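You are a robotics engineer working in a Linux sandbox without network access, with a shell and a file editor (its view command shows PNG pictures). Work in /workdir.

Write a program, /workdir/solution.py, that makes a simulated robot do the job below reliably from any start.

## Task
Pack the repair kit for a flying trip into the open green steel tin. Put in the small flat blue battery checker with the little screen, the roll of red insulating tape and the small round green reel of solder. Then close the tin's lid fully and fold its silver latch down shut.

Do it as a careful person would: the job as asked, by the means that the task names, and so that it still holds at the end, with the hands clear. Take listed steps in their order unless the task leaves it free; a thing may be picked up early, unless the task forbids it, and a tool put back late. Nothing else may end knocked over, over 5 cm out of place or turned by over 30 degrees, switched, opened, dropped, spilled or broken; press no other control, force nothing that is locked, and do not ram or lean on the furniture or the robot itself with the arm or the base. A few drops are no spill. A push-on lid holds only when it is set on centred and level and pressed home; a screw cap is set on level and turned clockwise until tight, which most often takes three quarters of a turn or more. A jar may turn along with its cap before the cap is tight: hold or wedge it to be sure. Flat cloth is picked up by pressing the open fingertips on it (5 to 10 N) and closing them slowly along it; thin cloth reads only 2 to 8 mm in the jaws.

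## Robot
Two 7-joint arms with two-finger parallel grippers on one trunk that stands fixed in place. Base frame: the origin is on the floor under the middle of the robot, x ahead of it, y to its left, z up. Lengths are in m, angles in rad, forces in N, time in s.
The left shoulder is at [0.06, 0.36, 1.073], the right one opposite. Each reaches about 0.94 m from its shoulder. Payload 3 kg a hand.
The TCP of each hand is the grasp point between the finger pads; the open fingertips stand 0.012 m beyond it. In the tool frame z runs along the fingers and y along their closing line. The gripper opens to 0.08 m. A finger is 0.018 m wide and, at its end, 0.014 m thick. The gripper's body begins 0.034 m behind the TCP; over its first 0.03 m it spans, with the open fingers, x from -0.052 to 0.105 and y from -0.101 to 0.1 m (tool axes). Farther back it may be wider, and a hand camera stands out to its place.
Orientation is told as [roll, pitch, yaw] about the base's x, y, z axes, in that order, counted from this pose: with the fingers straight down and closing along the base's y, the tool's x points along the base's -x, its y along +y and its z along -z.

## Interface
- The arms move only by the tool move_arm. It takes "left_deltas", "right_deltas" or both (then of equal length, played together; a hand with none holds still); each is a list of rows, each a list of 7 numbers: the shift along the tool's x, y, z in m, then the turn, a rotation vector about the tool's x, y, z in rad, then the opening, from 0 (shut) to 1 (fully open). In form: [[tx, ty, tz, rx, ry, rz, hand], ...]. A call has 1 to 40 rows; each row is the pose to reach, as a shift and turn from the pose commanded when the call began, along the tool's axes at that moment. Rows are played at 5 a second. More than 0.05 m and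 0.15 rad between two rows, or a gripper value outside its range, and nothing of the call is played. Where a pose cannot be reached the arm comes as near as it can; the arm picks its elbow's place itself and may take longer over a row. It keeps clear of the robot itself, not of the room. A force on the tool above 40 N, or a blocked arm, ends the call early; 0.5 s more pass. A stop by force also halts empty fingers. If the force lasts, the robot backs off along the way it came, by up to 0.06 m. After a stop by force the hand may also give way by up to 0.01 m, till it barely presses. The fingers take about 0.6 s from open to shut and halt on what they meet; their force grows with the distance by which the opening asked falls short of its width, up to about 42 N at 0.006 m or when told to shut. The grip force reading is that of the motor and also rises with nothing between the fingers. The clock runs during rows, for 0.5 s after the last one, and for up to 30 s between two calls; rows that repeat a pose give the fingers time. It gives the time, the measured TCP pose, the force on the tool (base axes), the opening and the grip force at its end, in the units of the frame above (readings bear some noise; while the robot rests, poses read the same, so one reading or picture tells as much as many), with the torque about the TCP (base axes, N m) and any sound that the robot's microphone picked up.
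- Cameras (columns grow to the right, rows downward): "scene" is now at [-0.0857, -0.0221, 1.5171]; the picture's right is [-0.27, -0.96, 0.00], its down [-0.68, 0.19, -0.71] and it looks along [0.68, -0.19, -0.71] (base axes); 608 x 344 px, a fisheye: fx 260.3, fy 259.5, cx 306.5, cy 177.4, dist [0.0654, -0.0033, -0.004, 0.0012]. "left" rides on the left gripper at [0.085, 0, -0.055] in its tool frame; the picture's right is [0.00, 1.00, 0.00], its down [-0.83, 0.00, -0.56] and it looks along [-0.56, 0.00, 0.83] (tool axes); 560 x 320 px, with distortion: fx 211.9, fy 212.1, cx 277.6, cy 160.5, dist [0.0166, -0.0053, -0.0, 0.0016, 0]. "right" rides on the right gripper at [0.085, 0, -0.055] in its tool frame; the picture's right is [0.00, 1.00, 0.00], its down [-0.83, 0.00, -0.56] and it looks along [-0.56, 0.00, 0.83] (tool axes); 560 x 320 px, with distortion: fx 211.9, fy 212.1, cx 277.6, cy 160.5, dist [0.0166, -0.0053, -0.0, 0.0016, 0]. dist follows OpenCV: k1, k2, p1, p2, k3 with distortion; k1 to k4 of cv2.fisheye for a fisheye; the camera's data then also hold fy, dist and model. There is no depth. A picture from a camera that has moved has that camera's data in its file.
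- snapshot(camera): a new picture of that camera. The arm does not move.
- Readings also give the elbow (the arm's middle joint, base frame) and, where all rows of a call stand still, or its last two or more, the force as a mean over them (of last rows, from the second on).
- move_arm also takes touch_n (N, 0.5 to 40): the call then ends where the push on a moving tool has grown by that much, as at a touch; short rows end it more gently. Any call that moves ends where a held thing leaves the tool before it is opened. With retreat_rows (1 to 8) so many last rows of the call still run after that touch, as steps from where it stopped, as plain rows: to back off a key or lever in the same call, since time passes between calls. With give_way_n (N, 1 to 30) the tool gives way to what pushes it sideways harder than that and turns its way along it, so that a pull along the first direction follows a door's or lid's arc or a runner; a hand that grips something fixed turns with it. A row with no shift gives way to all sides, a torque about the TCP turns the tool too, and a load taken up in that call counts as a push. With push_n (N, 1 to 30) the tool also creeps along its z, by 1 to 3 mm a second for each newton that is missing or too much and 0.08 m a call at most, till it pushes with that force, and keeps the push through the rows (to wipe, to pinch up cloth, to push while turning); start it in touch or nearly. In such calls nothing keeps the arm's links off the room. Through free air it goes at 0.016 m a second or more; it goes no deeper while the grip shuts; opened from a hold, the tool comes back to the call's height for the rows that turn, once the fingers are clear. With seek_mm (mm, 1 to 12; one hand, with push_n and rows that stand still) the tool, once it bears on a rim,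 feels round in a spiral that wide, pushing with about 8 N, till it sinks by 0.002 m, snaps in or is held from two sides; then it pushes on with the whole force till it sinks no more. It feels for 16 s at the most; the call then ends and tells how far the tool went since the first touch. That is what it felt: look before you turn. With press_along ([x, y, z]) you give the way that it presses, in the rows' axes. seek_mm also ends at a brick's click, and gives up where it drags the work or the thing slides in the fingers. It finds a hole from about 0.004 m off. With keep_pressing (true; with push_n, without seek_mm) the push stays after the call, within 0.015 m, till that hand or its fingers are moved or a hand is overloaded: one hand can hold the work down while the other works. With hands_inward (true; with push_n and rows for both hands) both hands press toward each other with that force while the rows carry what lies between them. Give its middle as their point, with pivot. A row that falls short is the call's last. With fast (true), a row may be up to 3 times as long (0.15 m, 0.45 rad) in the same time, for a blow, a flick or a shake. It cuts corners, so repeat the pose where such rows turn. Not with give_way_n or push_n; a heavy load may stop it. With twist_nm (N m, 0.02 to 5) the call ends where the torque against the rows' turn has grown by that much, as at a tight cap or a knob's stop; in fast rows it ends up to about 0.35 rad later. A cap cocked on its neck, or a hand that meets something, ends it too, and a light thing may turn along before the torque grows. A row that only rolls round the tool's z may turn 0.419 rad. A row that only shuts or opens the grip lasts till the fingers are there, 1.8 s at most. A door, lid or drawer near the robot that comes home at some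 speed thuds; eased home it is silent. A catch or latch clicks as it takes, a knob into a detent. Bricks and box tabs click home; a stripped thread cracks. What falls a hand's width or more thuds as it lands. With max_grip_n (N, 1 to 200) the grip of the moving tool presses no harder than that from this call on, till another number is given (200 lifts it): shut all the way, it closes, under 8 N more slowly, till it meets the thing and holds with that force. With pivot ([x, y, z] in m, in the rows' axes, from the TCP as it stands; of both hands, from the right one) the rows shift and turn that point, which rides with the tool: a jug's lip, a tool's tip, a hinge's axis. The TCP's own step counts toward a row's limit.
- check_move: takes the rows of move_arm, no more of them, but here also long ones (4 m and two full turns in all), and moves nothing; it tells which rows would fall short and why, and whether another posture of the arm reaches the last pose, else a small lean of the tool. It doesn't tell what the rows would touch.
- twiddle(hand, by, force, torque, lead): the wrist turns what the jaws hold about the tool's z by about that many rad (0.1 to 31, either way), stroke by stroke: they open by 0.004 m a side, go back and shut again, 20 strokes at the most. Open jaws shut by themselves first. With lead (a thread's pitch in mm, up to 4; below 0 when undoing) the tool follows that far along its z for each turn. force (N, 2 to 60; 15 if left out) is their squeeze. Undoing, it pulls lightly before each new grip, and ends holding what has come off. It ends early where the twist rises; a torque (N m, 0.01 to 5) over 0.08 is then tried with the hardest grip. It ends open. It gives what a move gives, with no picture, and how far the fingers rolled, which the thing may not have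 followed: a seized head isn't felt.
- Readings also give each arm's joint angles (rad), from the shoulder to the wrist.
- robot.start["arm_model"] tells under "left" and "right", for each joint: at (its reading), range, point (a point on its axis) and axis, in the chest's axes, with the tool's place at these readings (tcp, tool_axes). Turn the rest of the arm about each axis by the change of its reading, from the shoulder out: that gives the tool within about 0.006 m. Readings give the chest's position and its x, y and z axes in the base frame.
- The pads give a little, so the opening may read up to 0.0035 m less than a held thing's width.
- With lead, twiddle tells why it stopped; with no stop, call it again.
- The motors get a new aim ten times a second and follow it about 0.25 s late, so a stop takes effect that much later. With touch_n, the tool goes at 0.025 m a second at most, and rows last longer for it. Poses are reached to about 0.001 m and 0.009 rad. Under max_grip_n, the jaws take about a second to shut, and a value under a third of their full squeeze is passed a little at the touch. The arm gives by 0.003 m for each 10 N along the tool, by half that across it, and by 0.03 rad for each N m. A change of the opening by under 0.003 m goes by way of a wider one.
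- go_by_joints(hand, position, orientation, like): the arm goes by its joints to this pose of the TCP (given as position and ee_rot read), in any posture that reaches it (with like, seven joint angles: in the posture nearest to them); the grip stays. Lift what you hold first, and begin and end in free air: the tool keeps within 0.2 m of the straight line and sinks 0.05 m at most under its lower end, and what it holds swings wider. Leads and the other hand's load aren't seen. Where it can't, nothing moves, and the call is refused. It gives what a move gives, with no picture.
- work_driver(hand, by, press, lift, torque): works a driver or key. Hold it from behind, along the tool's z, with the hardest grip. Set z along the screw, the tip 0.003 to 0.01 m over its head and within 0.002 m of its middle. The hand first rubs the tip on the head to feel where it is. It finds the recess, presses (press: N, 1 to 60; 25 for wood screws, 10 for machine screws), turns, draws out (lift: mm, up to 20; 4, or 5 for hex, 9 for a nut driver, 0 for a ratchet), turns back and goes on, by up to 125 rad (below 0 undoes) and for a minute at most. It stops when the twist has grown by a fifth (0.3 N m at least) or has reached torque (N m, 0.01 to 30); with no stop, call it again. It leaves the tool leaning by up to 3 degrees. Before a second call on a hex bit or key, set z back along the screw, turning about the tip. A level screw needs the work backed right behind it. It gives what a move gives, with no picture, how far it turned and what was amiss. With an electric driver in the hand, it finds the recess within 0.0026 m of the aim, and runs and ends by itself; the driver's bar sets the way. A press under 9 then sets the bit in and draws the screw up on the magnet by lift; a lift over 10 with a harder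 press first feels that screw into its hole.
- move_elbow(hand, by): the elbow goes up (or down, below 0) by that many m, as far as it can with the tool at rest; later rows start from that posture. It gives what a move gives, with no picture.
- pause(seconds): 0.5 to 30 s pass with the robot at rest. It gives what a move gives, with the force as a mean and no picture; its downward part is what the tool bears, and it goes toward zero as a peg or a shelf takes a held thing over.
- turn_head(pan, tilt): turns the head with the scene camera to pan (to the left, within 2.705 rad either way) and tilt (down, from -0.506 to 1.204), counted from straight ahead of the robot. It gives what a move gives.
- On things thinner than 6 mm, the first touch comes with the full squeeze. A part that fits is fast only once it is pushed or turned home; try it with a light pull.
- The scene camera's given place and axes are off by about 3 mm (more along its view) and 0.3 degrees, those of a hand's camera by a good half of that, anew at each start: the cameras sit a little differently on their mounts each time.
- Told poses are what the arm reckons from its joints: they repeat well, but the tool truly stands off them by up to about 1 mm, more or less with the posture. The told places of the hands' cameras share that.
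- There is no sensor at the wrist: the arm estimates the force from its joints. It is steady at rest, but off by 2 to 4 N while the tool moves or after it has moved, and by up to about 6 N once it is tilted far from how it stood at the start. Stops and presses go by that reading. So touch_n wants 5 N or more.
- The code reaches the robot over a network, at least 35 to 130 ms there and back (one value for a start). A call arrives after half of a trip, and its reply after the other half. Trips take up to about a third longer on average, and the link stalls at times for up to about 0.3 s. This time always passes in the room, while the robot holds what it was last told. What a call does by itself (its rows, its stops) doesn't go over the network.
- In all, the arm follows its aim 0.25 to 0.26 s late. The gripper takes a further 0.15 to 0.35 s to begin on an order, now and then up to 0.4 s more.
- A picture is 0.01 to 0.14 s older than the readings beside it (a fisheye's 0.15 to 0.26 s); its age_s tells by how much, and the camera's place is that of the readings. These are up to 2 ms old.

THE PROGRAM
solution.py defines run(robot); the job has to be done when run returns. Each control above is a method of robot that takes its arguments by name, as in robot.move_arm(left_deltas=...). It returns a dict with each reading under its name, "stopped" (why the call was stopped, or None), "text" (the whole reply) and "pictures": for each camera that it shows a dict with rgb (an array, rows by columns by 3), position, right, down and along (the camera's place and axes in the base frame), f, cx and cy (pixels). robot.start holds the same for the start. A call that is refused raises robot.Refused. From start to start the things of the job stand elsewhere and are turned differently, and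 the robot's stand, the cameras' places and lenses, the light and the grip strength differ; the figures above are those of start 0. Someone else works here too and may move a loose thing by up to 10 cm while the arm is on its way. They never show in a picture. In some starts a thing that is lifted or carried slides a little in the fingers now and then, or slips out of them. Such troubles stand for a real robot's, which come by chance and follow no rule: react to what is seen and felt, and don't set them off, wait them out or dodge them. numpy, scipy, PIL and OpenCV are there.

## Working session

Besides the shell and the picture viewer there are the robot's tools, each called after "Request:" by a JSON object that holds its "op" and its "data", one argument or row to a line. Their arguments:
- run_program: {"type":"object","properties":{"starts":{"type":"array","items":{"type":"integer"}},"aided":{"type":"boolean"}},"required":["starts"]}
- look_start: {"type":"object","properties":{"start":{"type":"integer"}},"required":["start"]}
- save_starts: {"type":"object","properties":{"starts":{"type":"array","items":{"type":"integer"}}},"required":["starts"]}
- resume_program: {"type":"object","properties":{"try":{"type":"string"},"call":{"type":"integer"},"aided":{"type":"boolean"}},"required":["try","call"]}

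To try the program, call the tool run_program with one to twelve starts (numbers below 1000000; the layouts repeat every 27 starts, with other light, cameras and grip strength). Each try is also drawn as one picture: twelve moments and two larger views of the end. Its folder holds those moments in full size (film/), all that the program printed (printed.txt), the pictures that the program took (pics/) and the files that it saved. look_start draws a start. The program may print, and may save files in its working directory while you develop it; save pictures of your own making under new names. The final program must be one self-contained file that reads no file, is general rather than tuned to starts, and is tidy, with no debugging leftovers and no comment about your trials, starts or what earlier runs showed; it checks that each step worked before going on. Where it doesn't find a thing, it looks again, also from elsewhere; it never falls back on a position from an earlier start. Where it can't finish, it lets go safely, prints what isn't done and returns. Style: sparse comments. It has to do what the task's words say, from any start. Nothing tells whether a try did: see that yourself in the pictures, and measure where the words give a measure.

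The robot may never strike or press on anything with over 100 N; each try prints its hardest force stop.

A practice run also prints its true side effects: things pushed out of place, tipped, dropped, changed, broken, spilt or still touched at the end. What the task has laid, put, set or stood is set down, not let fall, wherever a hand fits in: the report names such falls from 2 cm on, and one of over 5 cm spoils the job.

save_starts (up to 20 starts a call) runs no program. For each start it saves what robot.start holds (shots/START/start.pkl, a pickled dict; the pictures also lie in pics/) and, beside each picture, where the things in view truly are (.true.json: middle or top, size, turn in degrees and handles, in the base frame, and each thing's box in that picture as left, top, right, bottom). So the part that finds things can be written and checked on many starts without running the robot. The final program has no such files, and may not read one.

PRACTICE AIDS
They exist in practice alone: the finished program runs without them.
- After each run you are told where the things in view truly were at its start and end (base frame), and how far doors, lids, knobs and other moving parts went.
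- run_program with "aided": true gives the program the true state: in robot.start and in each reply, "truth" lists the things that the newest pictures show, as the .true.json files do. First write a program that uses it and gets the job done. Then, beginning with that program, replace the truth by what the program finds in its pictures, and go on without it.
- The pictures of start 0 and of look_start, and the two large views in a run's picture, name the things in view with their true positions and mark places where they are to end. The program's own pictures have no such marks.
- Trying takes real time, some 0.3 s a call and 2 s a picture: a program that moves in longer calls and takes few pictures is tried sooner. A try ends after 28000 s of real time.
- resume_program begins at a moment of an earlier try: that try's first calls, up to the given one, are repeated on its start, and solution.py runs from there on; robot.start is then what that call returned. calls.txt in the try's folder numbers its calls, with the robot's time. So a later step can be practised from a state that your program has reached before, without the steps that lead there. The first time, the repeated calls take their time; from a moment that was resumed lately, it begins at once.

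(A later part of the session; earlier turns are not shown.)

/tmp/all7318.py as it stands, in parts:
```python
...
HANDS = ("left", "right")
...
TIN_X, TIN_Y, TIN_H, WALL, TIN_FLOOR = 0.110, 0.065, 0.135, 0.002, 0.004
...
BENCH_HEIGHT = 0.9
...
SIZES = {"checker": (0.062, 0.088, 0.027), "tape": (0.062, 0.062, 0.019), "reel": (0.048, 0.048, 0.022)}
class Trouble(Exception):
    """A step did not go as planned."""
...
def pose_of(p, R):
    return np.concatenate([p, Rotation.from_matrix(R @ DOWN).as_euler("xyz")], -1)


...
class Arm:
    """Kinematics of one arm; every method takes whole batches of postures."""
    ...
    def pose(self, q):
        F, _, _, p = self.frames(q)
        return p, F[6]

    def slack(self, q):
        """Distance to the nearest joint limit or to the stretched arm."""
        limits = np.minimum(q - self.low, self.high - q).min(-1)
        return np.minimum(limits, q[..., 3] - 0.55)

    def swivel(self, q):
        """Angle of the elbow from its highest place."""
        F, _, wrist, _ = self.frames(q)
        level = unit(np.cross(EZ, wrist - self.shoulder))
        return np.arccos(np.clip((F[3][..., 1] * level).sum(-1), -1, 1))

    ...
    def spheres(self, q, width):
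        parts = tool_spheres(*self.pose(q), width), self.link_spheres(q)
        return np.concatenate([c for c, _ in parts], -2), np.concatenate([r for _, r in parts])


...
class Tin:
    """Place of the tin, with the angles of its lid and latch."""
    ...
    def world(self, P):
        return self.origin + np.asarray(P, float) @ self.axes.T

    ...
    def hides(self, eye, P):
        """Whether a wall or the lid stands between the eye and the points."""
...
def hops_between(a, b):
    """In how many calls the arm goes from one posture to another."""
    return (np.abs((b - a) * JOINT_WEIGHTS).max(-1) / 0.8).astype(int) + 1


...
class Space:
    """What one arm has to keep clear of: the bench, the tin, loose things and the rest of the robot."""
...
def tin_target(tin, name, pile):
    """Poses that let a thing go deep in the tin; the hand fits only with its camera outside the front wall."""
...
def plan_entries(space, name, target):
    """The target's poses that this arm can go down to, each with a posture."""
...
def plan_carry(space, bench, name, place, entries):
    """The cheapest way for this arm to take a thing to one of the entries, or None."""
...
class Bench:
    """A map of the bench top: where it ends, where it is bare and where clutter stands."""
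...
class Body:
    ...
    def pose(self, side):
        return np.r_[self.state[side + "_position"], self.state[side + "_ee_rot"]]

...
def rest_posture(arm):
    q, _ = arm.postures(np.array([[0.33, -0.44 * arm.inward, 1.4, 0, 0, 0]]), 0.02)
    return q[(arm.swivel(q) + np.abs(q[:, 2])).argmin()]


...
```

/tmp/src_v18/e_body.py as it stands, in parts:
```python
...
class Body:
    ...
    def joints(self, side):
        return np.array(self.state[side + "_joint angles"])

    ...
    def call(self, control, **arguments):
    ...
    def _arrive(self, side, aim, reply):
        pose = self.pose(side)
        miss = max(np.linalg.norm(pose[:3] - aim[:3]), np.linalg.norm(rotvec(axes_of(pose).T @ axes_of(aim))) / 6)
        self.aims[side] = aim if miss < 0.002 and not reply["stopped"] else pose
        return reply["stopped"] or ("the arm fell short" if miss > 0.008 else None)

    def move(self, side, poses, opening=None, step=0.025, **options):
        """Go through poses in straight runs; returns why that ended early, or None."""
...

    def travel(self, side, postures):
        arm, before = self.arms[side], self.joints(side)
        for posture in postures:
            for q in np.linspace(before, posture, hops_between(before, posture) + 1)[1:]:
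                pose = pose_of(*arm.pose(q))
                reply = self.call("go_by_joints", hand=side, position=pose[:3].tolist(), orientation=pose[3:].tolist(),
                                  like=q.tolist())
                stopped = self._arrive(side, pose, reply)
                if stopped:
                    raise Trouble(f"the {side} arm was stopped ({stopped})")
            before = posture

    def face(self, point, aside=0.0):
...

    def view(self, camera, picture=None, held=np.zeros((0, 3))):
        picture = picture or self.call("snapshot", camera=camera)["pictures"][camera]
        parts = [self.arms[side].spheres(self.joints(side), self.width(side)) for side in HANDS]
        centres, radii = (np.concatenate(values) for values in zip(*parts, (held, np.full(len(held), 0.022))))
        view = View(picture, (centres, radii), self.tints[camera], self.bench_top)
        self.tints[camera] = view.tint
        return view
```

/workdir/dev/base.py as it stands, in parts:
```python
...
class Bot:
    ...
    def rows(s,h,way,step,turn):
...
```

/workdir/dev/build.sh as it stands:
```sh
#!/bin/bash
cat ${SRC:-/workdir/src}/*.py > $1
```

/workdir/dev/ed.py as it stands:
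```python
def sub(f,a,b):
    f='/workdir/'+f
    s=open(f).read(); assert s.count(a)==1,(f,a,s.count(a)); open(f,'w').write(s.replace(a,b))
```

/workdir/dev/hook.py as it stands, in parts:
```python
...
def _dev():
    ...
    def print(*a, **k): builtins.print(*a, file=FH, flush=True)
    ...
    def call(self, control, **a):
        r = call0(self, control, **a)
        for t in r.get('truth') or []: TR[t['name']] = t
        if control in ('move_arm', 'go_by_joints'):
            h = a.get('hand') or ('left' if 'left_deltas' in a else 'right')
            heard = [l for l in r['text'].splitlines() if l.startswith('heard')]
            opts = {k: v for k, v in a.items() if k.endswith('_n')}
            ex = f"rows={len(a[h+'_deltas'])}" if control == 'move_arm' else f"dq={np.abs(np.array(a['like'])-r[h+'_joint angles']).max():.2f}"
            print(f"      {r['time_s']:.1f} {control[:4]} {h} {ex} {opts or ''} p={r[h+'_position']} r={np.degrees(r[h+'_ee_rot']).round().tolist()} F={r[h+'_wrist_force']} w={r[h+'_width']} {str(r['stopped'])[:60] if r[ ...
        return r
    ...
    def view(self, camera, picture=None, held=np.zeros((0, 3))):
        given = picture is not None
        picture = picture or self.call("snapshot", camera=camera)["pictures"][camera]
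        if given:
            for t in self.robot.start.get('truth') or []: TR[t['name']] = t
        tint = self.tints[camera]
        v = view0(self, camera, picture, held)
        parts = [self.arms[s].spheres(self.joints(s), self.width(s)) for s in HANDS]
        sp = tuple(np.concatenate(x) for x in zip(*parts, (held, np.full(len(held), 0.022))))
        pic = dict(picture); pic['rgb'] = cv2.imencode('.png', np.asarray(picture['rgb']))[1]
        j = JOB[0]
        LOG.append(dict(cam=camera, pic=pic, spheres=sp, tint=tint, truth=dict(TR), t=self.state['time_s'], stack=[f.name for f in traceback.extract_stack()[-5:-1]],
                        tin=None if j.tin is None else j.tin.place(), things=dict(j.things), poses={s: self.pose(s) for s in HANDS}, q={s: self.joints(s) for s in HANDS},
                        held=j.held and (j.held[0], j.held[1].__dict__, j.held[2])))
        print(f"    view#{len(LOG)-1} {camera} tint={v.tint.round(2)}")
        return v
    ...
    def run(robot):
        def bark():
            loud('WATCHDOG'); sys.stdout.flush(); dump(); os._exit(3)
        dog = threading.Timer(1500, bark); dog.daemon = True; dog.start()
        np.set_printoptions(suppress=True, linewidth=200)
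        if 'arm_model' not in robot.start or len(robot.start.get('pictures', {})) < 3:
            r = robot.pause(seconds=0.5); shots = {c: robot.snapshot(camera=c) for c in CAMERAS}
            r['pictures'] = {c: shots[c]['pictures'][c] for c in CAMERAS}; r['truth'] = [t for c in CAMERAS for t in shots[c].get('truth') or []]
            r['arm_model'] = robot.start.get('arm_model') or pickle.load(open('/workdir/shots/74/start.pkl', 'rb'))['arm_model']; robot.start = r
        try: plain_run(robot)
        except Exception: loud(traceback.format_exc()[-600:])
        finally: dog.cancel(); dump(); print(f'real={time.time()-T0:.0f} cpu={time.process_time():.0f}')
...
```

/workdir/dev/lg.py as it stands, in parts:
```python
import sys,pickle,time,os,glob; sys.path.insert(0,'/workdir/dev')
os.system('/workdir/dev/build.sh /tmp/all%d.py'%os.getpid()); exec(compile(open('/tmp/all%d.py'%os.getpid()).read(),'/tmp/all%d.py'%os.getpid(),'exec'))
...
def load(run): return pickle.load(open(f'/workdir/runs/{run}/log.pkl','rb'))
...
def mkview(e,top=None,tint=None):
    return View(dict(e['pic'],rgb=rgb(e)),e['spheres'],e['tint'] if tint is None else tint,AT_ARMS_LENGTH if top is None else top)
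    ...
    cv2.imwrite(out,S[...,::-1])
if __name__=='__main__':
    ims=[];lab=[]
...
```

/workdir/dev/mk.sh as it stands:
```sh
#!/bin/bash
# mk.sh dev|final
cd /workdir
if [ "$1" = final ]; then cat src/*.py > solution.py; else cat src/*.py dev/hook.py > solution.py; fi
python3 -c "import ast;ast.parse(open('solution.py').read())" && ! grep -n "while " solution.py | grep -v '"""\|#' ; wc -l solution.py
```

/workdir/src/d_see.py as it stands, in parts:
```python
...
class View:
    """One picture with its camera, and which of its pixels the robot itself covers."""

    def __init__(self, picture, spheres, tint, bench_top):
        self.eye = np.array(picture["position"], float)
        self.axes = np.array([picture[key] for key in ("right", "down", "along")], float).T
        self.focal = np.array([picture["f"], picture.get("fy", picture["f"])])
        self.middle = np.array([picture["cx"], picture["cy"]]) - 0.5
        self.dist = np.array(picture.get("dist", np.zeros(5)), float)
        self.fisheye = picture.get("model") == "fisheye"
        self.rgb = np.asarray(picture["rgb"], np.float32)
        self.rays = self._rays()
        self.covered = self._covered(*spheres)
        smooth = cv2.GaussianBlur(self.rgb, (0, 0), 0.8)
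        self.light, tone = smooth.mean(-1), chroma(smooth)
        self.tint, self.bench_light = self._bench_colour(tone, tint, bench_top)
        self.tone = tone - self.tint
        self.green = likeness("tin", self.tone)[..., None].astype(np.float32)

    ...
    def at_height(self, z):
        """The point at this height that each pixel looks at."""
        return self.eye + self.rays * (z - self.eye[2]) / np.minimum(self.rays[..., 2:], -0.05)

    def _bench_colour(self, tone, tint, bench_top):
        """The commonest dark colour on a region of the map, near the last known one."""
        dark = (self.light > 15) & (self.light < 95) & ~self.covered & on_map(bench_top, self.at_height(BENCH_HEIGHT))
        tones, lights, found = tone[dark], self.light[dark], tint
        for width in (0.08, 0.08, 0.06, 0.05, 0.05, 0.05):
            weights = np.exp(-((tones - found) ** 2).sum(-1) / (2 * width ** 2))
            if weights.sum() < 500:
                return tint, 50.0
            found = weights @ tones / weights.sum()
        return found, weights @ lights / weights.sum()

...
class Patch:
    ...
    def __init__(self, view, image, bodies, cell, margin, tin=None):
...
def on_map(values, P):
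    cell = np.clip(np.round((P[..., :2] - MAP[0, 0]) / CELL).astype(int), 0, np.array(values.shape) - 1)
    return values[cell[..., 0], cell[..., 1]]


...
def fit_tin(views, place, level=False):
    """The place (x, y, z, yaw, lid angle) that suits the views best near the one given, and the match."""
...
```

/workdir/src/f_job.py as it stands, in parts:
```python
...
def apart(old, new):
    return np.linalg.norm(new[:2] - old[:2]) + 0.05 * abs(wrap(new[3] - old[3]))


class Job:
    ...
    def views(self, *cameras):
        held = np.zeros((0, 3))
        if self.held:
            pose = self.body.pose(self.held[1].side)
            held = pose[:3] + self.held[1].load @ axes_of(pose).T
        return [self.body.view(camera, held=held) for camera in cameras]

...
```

```bash
cd /workdir; cat > dev/repro.py <<'E'
import sys; sys.path.insert(0,'/workdir/dev')
from lg import *
def setup(run,k):
    L=load(run); st=pickle.load(open('shots/74/start.pkl','rb'))
    arms={h:Arm(h,st) for h in HANDS}
    n0=min(i for i,e in enumerate(L) if e['tin'] is not None)
    B=Bench([mkview(e) for e in L[:n0]],Tin(*L[n0]['tin']),L[n0]['things'])
    return L,arms,B,Tin(*L[k]['tin']),dict(L[k]['things'])
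if __name__=='__main__':
  for a in sys.argv[1:]:
    run,k,name=a.split(':'); L,arms,B,tin,things=setup(run,int(k)); place=things.pop(name)
    park={h:rest_posture(arms[h]) for h in HANDS}
    sp=[Space(arms[h],tin,things,arms[o].spheres(park[o],0.08)) for h,o in zip(HANDS,HANDS[::-1])]
    target=tin_target(tin,name,tin.world([0,-.014,TIN_FLOOR+0.02*list(SIZES).index(name)]))
    for x in sp:
        p=plan_carry(x,B,name,place,plan_entries(x,name,target))
        if not p: continue
        print(a,p.side,round(p.cost,1),'range',x.arm.low,x.arm.high); before=p.start
        print('   start',before,pose_of(*x.arm.pose(before))[:3])
        for w in p.way:
            for q in np.linspace(before,w,hops_between(before,w)+1)[1:]:
                P=pose_of(*x.arm.pose(q)); print('   ',q,P[:3],np.degrees(P[3:]).round(),'slack %.2f swivel %.0f'%(x.arm.slack(q),np.degrees(x.arm.swivel(q))))
            before=w
E
grep -n "plan \|view#[5-8] " runs/024_start{251,264}/dev.log | head -20; grep -n "plan \|view#1[5-9] \|view#2[0-3] " runs/024_start263/dev.log
OMP_NUM_THREADS=1 timeout 250 python3 dev/repro.py 024_start264:6:checker 024_start251:6:checker 024_start263:15:tape
```

```text
runs/024_start251/dev.log:12:    view#5 scene tint=[ 0.1  -0.12]
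runs/024_start251/dev.log:19:    plan left c=9.1 fall=0.039 drop=0.034 grasp=[-0.  0. -3.] goal=[ 0.008 -0.015  0.06 ] [ -8.  -3. 416.] hops=3 spot=None
runs/024_start251/dev.log:25:    view#6 left tint=[ 0.2  -0.15]
runs/024_start251/dev.log:29:    view#7 left tint=[ 0.2  -0.16]
runs/024_start251/dev.log:52:    view#8 scene tint=[ 0.1  -0.09]
runs/024_start251/dev.log:59:    plan left c=9.6 fall=0.002 drop=0.002 grasp=[-0.  0. -2.] goal=[-0.161  0.193  0.02 ] [  0.   0. 416.] hops=1 spot=[0.7126569  0.2005814  0.9        5.68631028]
runs/024_start251/dev.log:73:    plan left c=10.2 fall=0.002 drop=0.002 grasp=[-0.  0. -5.] goal=[-0.161  0.193  0.02 ] [  0.   0. 416.] hops=2 spot=[0.7126569  0.2005814  0.9        5.68631028]
runs/024_start251/dev.log:95:    plan left c=9.0 fall=0.038 drop=0.035 grasp=[  0.   0. 416.] goal=[ 0.008 -0.007  0.06 ] [ -8.   0. 416.] hops=3 spot=None
runs/024_start251/dev.log:103:    plan left c=9.2 fall=0.038 drop=0.033 grasp=[ 0.  0. 56.] goal=[ 0.008 -0.009  0.06 ] [ -8.  -3. 416.] hops=3 spot=None
runs/024_start251/dev.log:136:    plan right c=2.7 fall=0.017 drop=0.017 grasp=[0. 0. 0.] goal=[ 0.    -0.013  0.056] [  0.   0. 416.] hops=2 spot=None
runs/024_start251/dev.log:172:    plan right c=2.7 fall=0.017 drop=0.017 grasp=[ 0.  0. 45.] goal=[-0.    -0.013  0.056] [  0.   0. 416.] hops=2 spot=None
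runs/024_start251/dev.log:207:    plan right c=2.3 fall=0.003 drop=0.003 grasp=[  0. -10.  60.] goal=[ 0.    -0.013  0.065] [  0.  -9. 416.] hops=3 spot=None
runs/024_start264/dev.log:12:    view#5 scene tint=[ 0.13 -0.18]
runs/024_start264/dev.log:19:    plan right c=7.2 fall=0.035 drop=0.018 grasp=[ -0.  30. -84.] goal=[-0.    -0.013  0.056] [  0.   0. 381.] hops=2 spot=None
runs/024_start264/dev.log:26:    view#6 right tint=[ 0.07 -0.12]
runs/024_start264/dev.log:30:    view#7 right tint=[ 0.07 -0.12]
runs/024_start264/dev.log:51:    view#8 scene tint=[ 0.13 -0.15]
runs/024_start264/dev.log:58:    plan left c=7.1 fall=0.021 drop=0.008 grasp=[ -0. -20. -84.] goal=[ 0.    -0.023  0.052] [  0.   3. 381.] hops=3 spot=None
runs/024_start264/dev.log:87:    plan left c=7.4 fall=0.025 drop=0.017 grasp=[  0. -10.  96.] goal=[ 0.    -0.023  0.052] [  0.   3. 380.] hops=3 spot=None
runs/024_start264/dev.log:121:    plan right c=3.0 fall=0.017 drop=0.013 grasp=[  0. -10.   0.] goal=[-0.    -0.013  0.056] [  0.   0. 381.] hops=2 spot=None
19:    plan left c=7.0 fall=0.031 drop=0.003 grasp=[  0.  30. 274.] goal=[-0.003  0.002  0.073] [  4. -21. 217.] hops=2 spot=None
53:    plan left c=12.5 fall=0.034 drop=0.034 grasp=[  0. -20. 315.] goal=[0.    0.002 0.073] [  0. -21. 217.] hops=4 spot=None
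69:    plan left c=12.4 fall=0.032 drop=0.014 grasp=[  0.  38. 135.] goal=[ 0.    -0.001  0.068] [  0. -18. 217.] hops=3 spot=None
84:    plan right c=9.9 fall=0.002 drop=0.002 grasp=[  0.  30. 315.] goal=[ 0.23  -0.11   0.018] [  0.  30. 195.] hops=3 spot=[0.65082952 0.26547748 0.9        2.21505723]
94:    view#15 right tint=[ 0.16 -0.15]
98:    view#16 right tint=[ 0.17 -0.16]
124:    view#17 scene tint=[ 0.19 -0.17]
125:    view#18 left tint=[ 0.13 -0.13]
126:    view#19 right tint=[ 0.18 -0.17]
131:    plan right c=10.2 fall=0.002 drop=0.002 grasp=[  0.  30. 315.] goal=[ 0.23  -0.109  0.018] [  0.  30. 195.] hops=5 spot=[0.64796189 0.2678983  0.9        2.21073933]
137:    view#20 right tint=[ 0.16 -0.15]
141:    view#21 right tint=[ 0.17 -0.16]
161:    view#22 scene tint=[ 0.19 -0.18]
162:    view#23 left tint=[ 0.13 -0.13]
168:    plan right c=10.4 fall=0.002 drop=0.002 grasp=[  0.  30. 135.] goal=[ 0.23  -0.109  0.018] [  0.  30. 210.] hops=3 spot=[0.6479825  0.26777385 0.9        2.21029614]
193:    plan left c=6.6 fall=0.029 drop=0.023 grasp=[  0.   0. 210.] goal=[-0.    -0.001  0.068] [  0. -18. 217.] hops=2 spot=None
246:    plan left c=8.1 fall=0.029 drop=0.023 grasp=[  0.   0. 270.] goal=[ 0.    -0.001  0.068] [  0. -18. 217.] hops=2 spot=None
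280:    plan right c=6.2 fall=0.002 drop=0.002 grasp=[  0.  30. 135.] goal=[ 0.229 -0.112  0.022] [  0.  30. 225.] hops=3 spot=[0.65024035 0.26615604 0.9        2.22289386]
309:    plan left c=3.2 fall=0.012 drop=0.007 grasp=[  0.   0. 270.] goal=[0.    0.002 0.073] [  0. -21. 217.] hops=2 spot=None
024_start264:6:checker left 7.4 range [-2.862 -1.728 -2.862  0.105 -2.862 -0.576 -3.648] [2.862 1.728 2.862 3.037 2.862 3.124 2.077]
   start [-0.351  0.212  0.378  1.997  0.337  0.928 -1.642] [0.657 0.306 1.012]
    [ 0.085  0.289  0.07   1.706  0.218  1.223 -0.476] [0.674 0.229 1.061] [-13.  -1. -31.] slack 1.16 swivel 1
    [ 0.522  0.366 -0.238  1.414  0.099  1.517  0.69 ] [0.662 0.149 1.127] [ 5.  7. 24.] slack 0.86 swivel 5
    [ 0.542  0.269 -0.029  1.26   0.054  1.274  0.621] [0.66  0.009 1.288] [-14. -14.   8.] slack 0.71 swivel 1
    [ 0.555  0.551 -0.055  0.991  0.077  1.449  0.749] [ 0.693 -0.014  1.202] [-8. -4. 14.] slack 0.44 swivel 2
    [ 0.569  0.832 -0.081  0.721  0.1    1.624  0.877] [ 0.703 -0.03   1.105] [-0.  3. 21.] slack 0.17 swivel 4
024_start264:6:checker right 7.5 range [-2.862 -1.728 -2.862  0.105 -2.862 -0.576 -3.648] [2.862 1.728 2.862 3.037 2.862 3.124 2.077]
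   start [ 0.803  0.892 -0.256  1.001  0.738  1.081  1.827] [0.669 0.198 1.005]
    [ 0.448  0.629  0.138  0.759 -0.049  1.733  0.489] [ 0.671 -0.004  1.228] [ 2. -0.  3.] slack 0.21 swivel 5
    [ 0.435  0.632  0.059  1.083 -0.035  1.427  0.127] [ 0.713 -0.027  1.099] [ 0. -0. 21.] slack 0.53 swivel 2
024_start251:6:checker left 10.6 range [-2.862 -1.728 -2.862  0.105 -2.862 -0.576 -3.648] [2.862 1.728 2.862 3.037 2.862 3.124 2.077]
   start [-0.071  0.599  0.08   1.344 -0.048  1.2   -0.033] [0.782 0.369 1.018]
    [ 0.13   0.68   0.076  1.166 -0.031  1.284  0.567] [0.792 0.224 1.037] [-1. -0. 21.] slack 0.62 swivel 3
    [0.215 0.535 0.075 0.935 0.009 1.038 1.314] [0.83  0.147 1.309] [-36.  -6.  62.] slack 0.39 swivel 3
    [ 0.426  0.59   0.243  0.854 -0.269  1.446  1.185] [ 0.71  -0.019  1.25 ] [-11. -13.  34.] slack 0.30 swivel 9
    [ 0.526  0.888  0.092  0.718 -0.07   1.399  1.563] [ 0.734 -0.069  1.086] [-8. -0. 56.] slack 0.17 swivel 4
```

```bash
cd /workdir; cp -r src /tmp/src_v19; python3 - <<'E'
exec(open('dev/ed.py').read())
sub('src/d_see.py','def __init__(self, picture, spheres, tint, bench_top):','def __init__(self, picture, spheres, tint, bench_top, tin=None):')
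sub('src/d_see.py','self._bench_colour(tone, tint, bench_top)','self._bench_colour(tone, tint, bench_top, tin)')
sub('src/d_see.py','''    def _bench_colour(self, tone, tint, bench_top):
        """The commonest dark colour on a region of the map, near the last known one."""
        dark = (self.light > 15) & (self.light < 95) & ~self.covered & on_map(bench_top, self.at_height(BENCH_HEIGHT))
''','''    def _bench_colour(self, tone, tint, bench_top, tin):
        """The commonest dark colour on a region of the map, near the expected one."""
        points = self.at_height(BENCH_HEIGHT)
        dark = (self.light > 15) & (self.light < 95) & ~self.covered & on_map(bench_top, points)
        if tin:
            dark &= ~tin.hides(self.eye, points)
''')
sub('src/e_body.py','def view(self, camera, picture=None, held=np.zeros((0, 3))):','def view(self, camera, picture=None, held=np.zeros((0, 3)), tin=None):')
sub('src/e_body.py','''self.bench_top)
        self.tints[camera] = view.tint
''','''self.bench_top, tin)
        if tin is None:
            self.tints[camera] = view.tint
''')
sub('src/f_job.py','self.body.view(camera, held=held)','self.body.view(camera, held=held, tin=self.tin)')
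sub('dev/hook.py','def view(self, camera, picture=None, held=np.zeros((0, 3))):','def view(self, camera, picture=None, held=np.zeros((0, 3)), tin=None):')
sub('dev/hook.py','view0(self, camera, picture, held)','view0(self, camera, picture, held, tin)')
sub('src/e_body.py','''    def travel(self, side, postures):
        arm, before = self.arms[side], self.joints(side)
        for posture in postures:
            for q in np.linspace(before, posture, hops_between(before, posture) + 1)[1:]:
                pose = pose_of(*arm.pose(q))
                reply = self.call("go_by_joints", hand=side, position=pose[:3].tolist(), orientation=pose[3:].tolist(),
                                  like=q.tolist())
                stopped = self._arrive(side, pose, reply)
                if stopped:
                    raise Trouble(f"the {side} arm was stopped ({stopped})")
            before = posture
''','''    def hop(self, side, posture):
        """Go to a posture by the joints or, where that is refused, along the same track by rows."""
        track = pose_of(*self.arms[side].pose(np.linspace(self.joints(side), posture, 9)[1:]))
        try:
            reply = self.call("go_by_joints", hand=side, position=track[-1, :3].tolist(),
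                              orientation=track[-1, 3:].tolist(), like=posture.tolist())
        except Trouble:
            return self.move(side, track, step=0.033)
        return self._arrive(side, track[-1], reply)

    def travel(self, side, postures):
        for before, after in zip([self.joints(side), *postures], postures):
            for posture in np.linspace(before, after, hops_between(before, after) + 1)[1:]:
                stopped = self.hop(side, posture)
                if stopped:
                    raise Trouble(f"the {side} arm was stopped ({stopped})")
''')
sub('dev/hook.py','''        r = call0(self, control, **a)
''','''        try: r = call0(self, control, **a)
        except Trouble as t:
            h = a.get('hand', 'left'); print('REFUSED', t, control, np.round(a.get('like', 0), 3), np.round(a.get('position', 0), 3), 'from', self.joints(h)); raise
''')
E
cat > dev/tint_test.py <<'E'
import sys; sys.path.insert(0,'/workdir/dev')
from repro import *
for run in sys.argv[1:]:
    L,arms,B,_,_=setup(run,0 if 0 else -1); top=B.room>0.012
    n0=min(i for i,e in enumerate(L) if e['tin'] is not None)
    anchor={e['cam']:mkview(e).tint for e in L[:n0]}
    out=[];i=n0
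    V={}
    for k,e in enumerate(L[n0:45],n0):
        tin=Tin(*e['tin']); V[k]=View(dict(e['pic'],rgb=rgb(e)),e['spheres'],anchor[e['cam']],top,tin),mkview(e,top)
        d=np.abs(V[k][0].tint-anchor[e['cam']]).max(); d0=np.abs(V[k][1].tint-anchor[e['cam']]).max()
        if max(d,d0)>0.055: out.append(f"#{k}{e['cam'][0]} dt {d0:.2f}->{d:.2f}")
        if e['cam']=='scene' and L[k-1]['cam']!='scene' and any(s in e['stack'] for s in('put_in','shut_lid','fold_latch')) and k-1 in V:
            ms=[fit_tin([V[k-1][j],V[k][j]],e['tin']) for j in (1,0)]
            out.append(f"[{k} {ms[0][1]:.2f}->{ms[1][1]:.2f} d={1000*apart(ms[0][0],ms[1][0]):.1f}]")
    print(run,' '.join(out),flush=True)
E
nproc; ls -d runs/02[34]_* | xargs -n1 basename | OMP_NUM_THREADS=1 timeout 400 xargs -P 6 -n 2 python3 dev/tint_test.py
```

```text
2
023_start218 [9 0.90->0.90 d=0.0] [14 0.90->0.90 d=0.0] [19 0.88->0.88 d=0.0] [22 0.95->0.95 d=0.0] #23r dt 0.07->0.07 [24 0.83->0.83 d=0.0] #25r dt 0.07->0.06 [26 0.83->0.84 d=0.0]
023_start231 [9 0.92->0.92 d=0.0] [14 0.91->0.91 d=0.0] [19 0.89->0.89 d=0.0] [22 0.93->0.93 d=0.0] [24 0.84->0.84 d=0.0] [26 0.89->0.89 d=0.0]
023_start229 [14 0.92->0.92 d=0.0] [19 0.89->0.89 d=0.0] [24 0.88->0.88 d=0.0] [27 0.95->0.95 d=0.1] [29 0.84->0.84 d=0.0] [31 0.91->0.91 d=0.0]
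023_start226 [9 0.92->0.92 d=0.0] [16 0.90->0.90 d=0.0] [21 0.86->0.86 d=0.0] [24 0.94->0.94 d=0.0] [26 0.88->0.88 d=0.0] [28 0.90->0.90 d=0.0]
023_start233 [9 0.92->0.92 d=0.0] #19l dt 0.01->0.10 [20 0.90->0.91 d=0.4] [25 0.89->0.90 d=0.8] [28 0.91->0.91 d=0.0] [30 0.94->0.94 d=0.0] [32 0.93->0.93 d=0.0]
023_start223 [9 0.90->0.90 d=0.0] [14 0.89->0.89 d=0.0]
023_start222 [9 0.91->0.91 d=0.1] [14 0.90->0.90 d=0.0] [19 0.87->0.87 d=0.0] [22 0.95->0.95 d=0.0] [24 0.83->0.83 d=0.0] [26 0.91->0.91 d=0.0]
023_start232 [14 0.93->0.93 d=0.0] [19 0.90->0.90 d=0.0] [24 0.86->0.86 d=0.0] [27 0.94->0.94 d=0.0] [29 0.91->0.91 d=0.0] [31 0.79->0.79 d=0.0]
023_start230 [9 0.94->0.94 d=0.0] [14 0.92->0.92 d=0.0] [19 0.90->0.90 d=0.0] [22 0.87->0.87 d=0.0] [24 0.93->0.93 d=0.0] [26 0.92->0.92 d=0.0]
023_start25 [14 0.91->0.91 d=0.0] [19 0.89->0.89 d=0.0] [24 0.87->0.87 d=0.0] [27 0.95->0.95 d=0.0] [29 0.85->0.85 d=0.0] [31 0.85->0.85 d=0.0]
023_start227 [39 0.90->0.90 d=0.0] [44 0.88->0.88 d=0.0]
023_start225 [14 0.94->0.94 d=0.0] [19 0.91->0.91 d=0.0] [24 0.90->0.90 d=0.0] #26l dt 0.11->0.00 [27 0.86->0.93 d=0.6] [29 0.89->0.90 d=0.1] [31 0.90->0.90 d=0.0]
024_start255 [9 0.93->0.93 d=0.0] [14 0.89->0.89 d=0.0] [24 0.87->0.87 d=0.0] [27 0.94->0.94 d=0.0] [29 0.83->0.83 d=0.0] [31 0.92->0.92 d=0.0]
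024_start262 [11 0.91->0.91 d=0.0] [16 0.90->0.90 d=0.0] [21 0.87->0.87 d=0.0] [24 0.91->0.91 d=0.0] [26 0.91->0.91 d=0.0] [28 0.87->0.87 d=0.0]
024_start246 [14 0.88->0.88 d=0.0] [22 0.84->0.84 d=0.0] [27 0.82->0.82 d=0.0] [30 0.91->0.91 d=0.4] [32 0.91->0.92 d=0.0] [34 0.90->0.90 d=0.0]
024_start251 [19 0.95->0.95 d=0.0] [29 0.93->0.93 d=0.0] [34 0.93->0.93 d=0.0] [37 0.95->0.95 d=0.0] [39 0.91->0.91 d=0.0] [41 0.90->0.90 d=0.0]
024_start267 [9 0.92->0.92 d=0.0] [17 0.89->0.89 d=0.0] [29 0.87->0.87 d=0.0] [32 0.96->0.96 d=0.0] [34 0.80->0.82 d=0.2] [36 0.89->0.89 d=0.0]
024_start264 [19 0.95->0.95 d=0.0] [24 0.93->0.93 d=0.0] [34 0.90->0.90 d=0.0] [37 0.95->0.95 d=0.0] [39 0.87->0.87 d=0.0] [41 0.89->0.89 d=0.0]
024_start250 [9 0.92->0.92 d=0.0] [14 0.89->0.89 d=0.0] [19 0.86->0.86 d=0.0] [22 0.92->0.92 d=0.0] [24 0.86->0.86 d=0.0] [26 0.85->0.85 d=0.0]
024_start260 [9 0.94->0.94 d=0.0] #17l dt 0.21->0.00 [18 0.44->0.93 d=57.6] #20l dt 0.23->0.01 #23l dt 0.23->0.00 #26l dt 0.23->0.01 #29l dt 0.23->0.00 #32l dt 0.23->0.00 #35l dt 0.23->0.00 #38l dt 0.23->0.00 #40l dt 0.23->0.01 #41l dt 0.23->0.02 #43l dt 0.22->0.01
024_start269 [11 0.91->0.91 d=0.0] [16 0.87->0.87 d=0.0] [21 0.85->0.85 d=0.0] [24 0.89->0.89 d=0.0] [26 0.79->0.80 d=0.0] [28 0.82->0.82 d=0.0]
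024_start263 #8l dt 0.06->0.05 [9 0.91->0.91 d=0.0] #10l dt 0.07->0.07 #29l dt 0.18->0.00 [30 0.40->0.90 d=24.1] #36l dt 0.07->0.00 [37 0.88->0.89 d=0.3] #43l dt 0.10->0.00 [44 0.86->0.89 d=0.8]
024_start265 [9 0.91->0.91 d=0.0] [14 0.90->0.90 d=0.0] [19 0.88->0.88 d=0.0] [22 0.88->0.88 d=0.0] [24 0.88->0.88 d=0.0] [26 0.88->0.89 d=0.0]
xargs: python3: terminated by signal 9
```

```bash
cd /workdir; awk 'length>120' src/*.py; dev/mk.sh dev; python3 -c "import ast;ast.parse(open('solution.py').read())"
```

```text
466:            while chain[-1] != 1:
1975 solution.py
```

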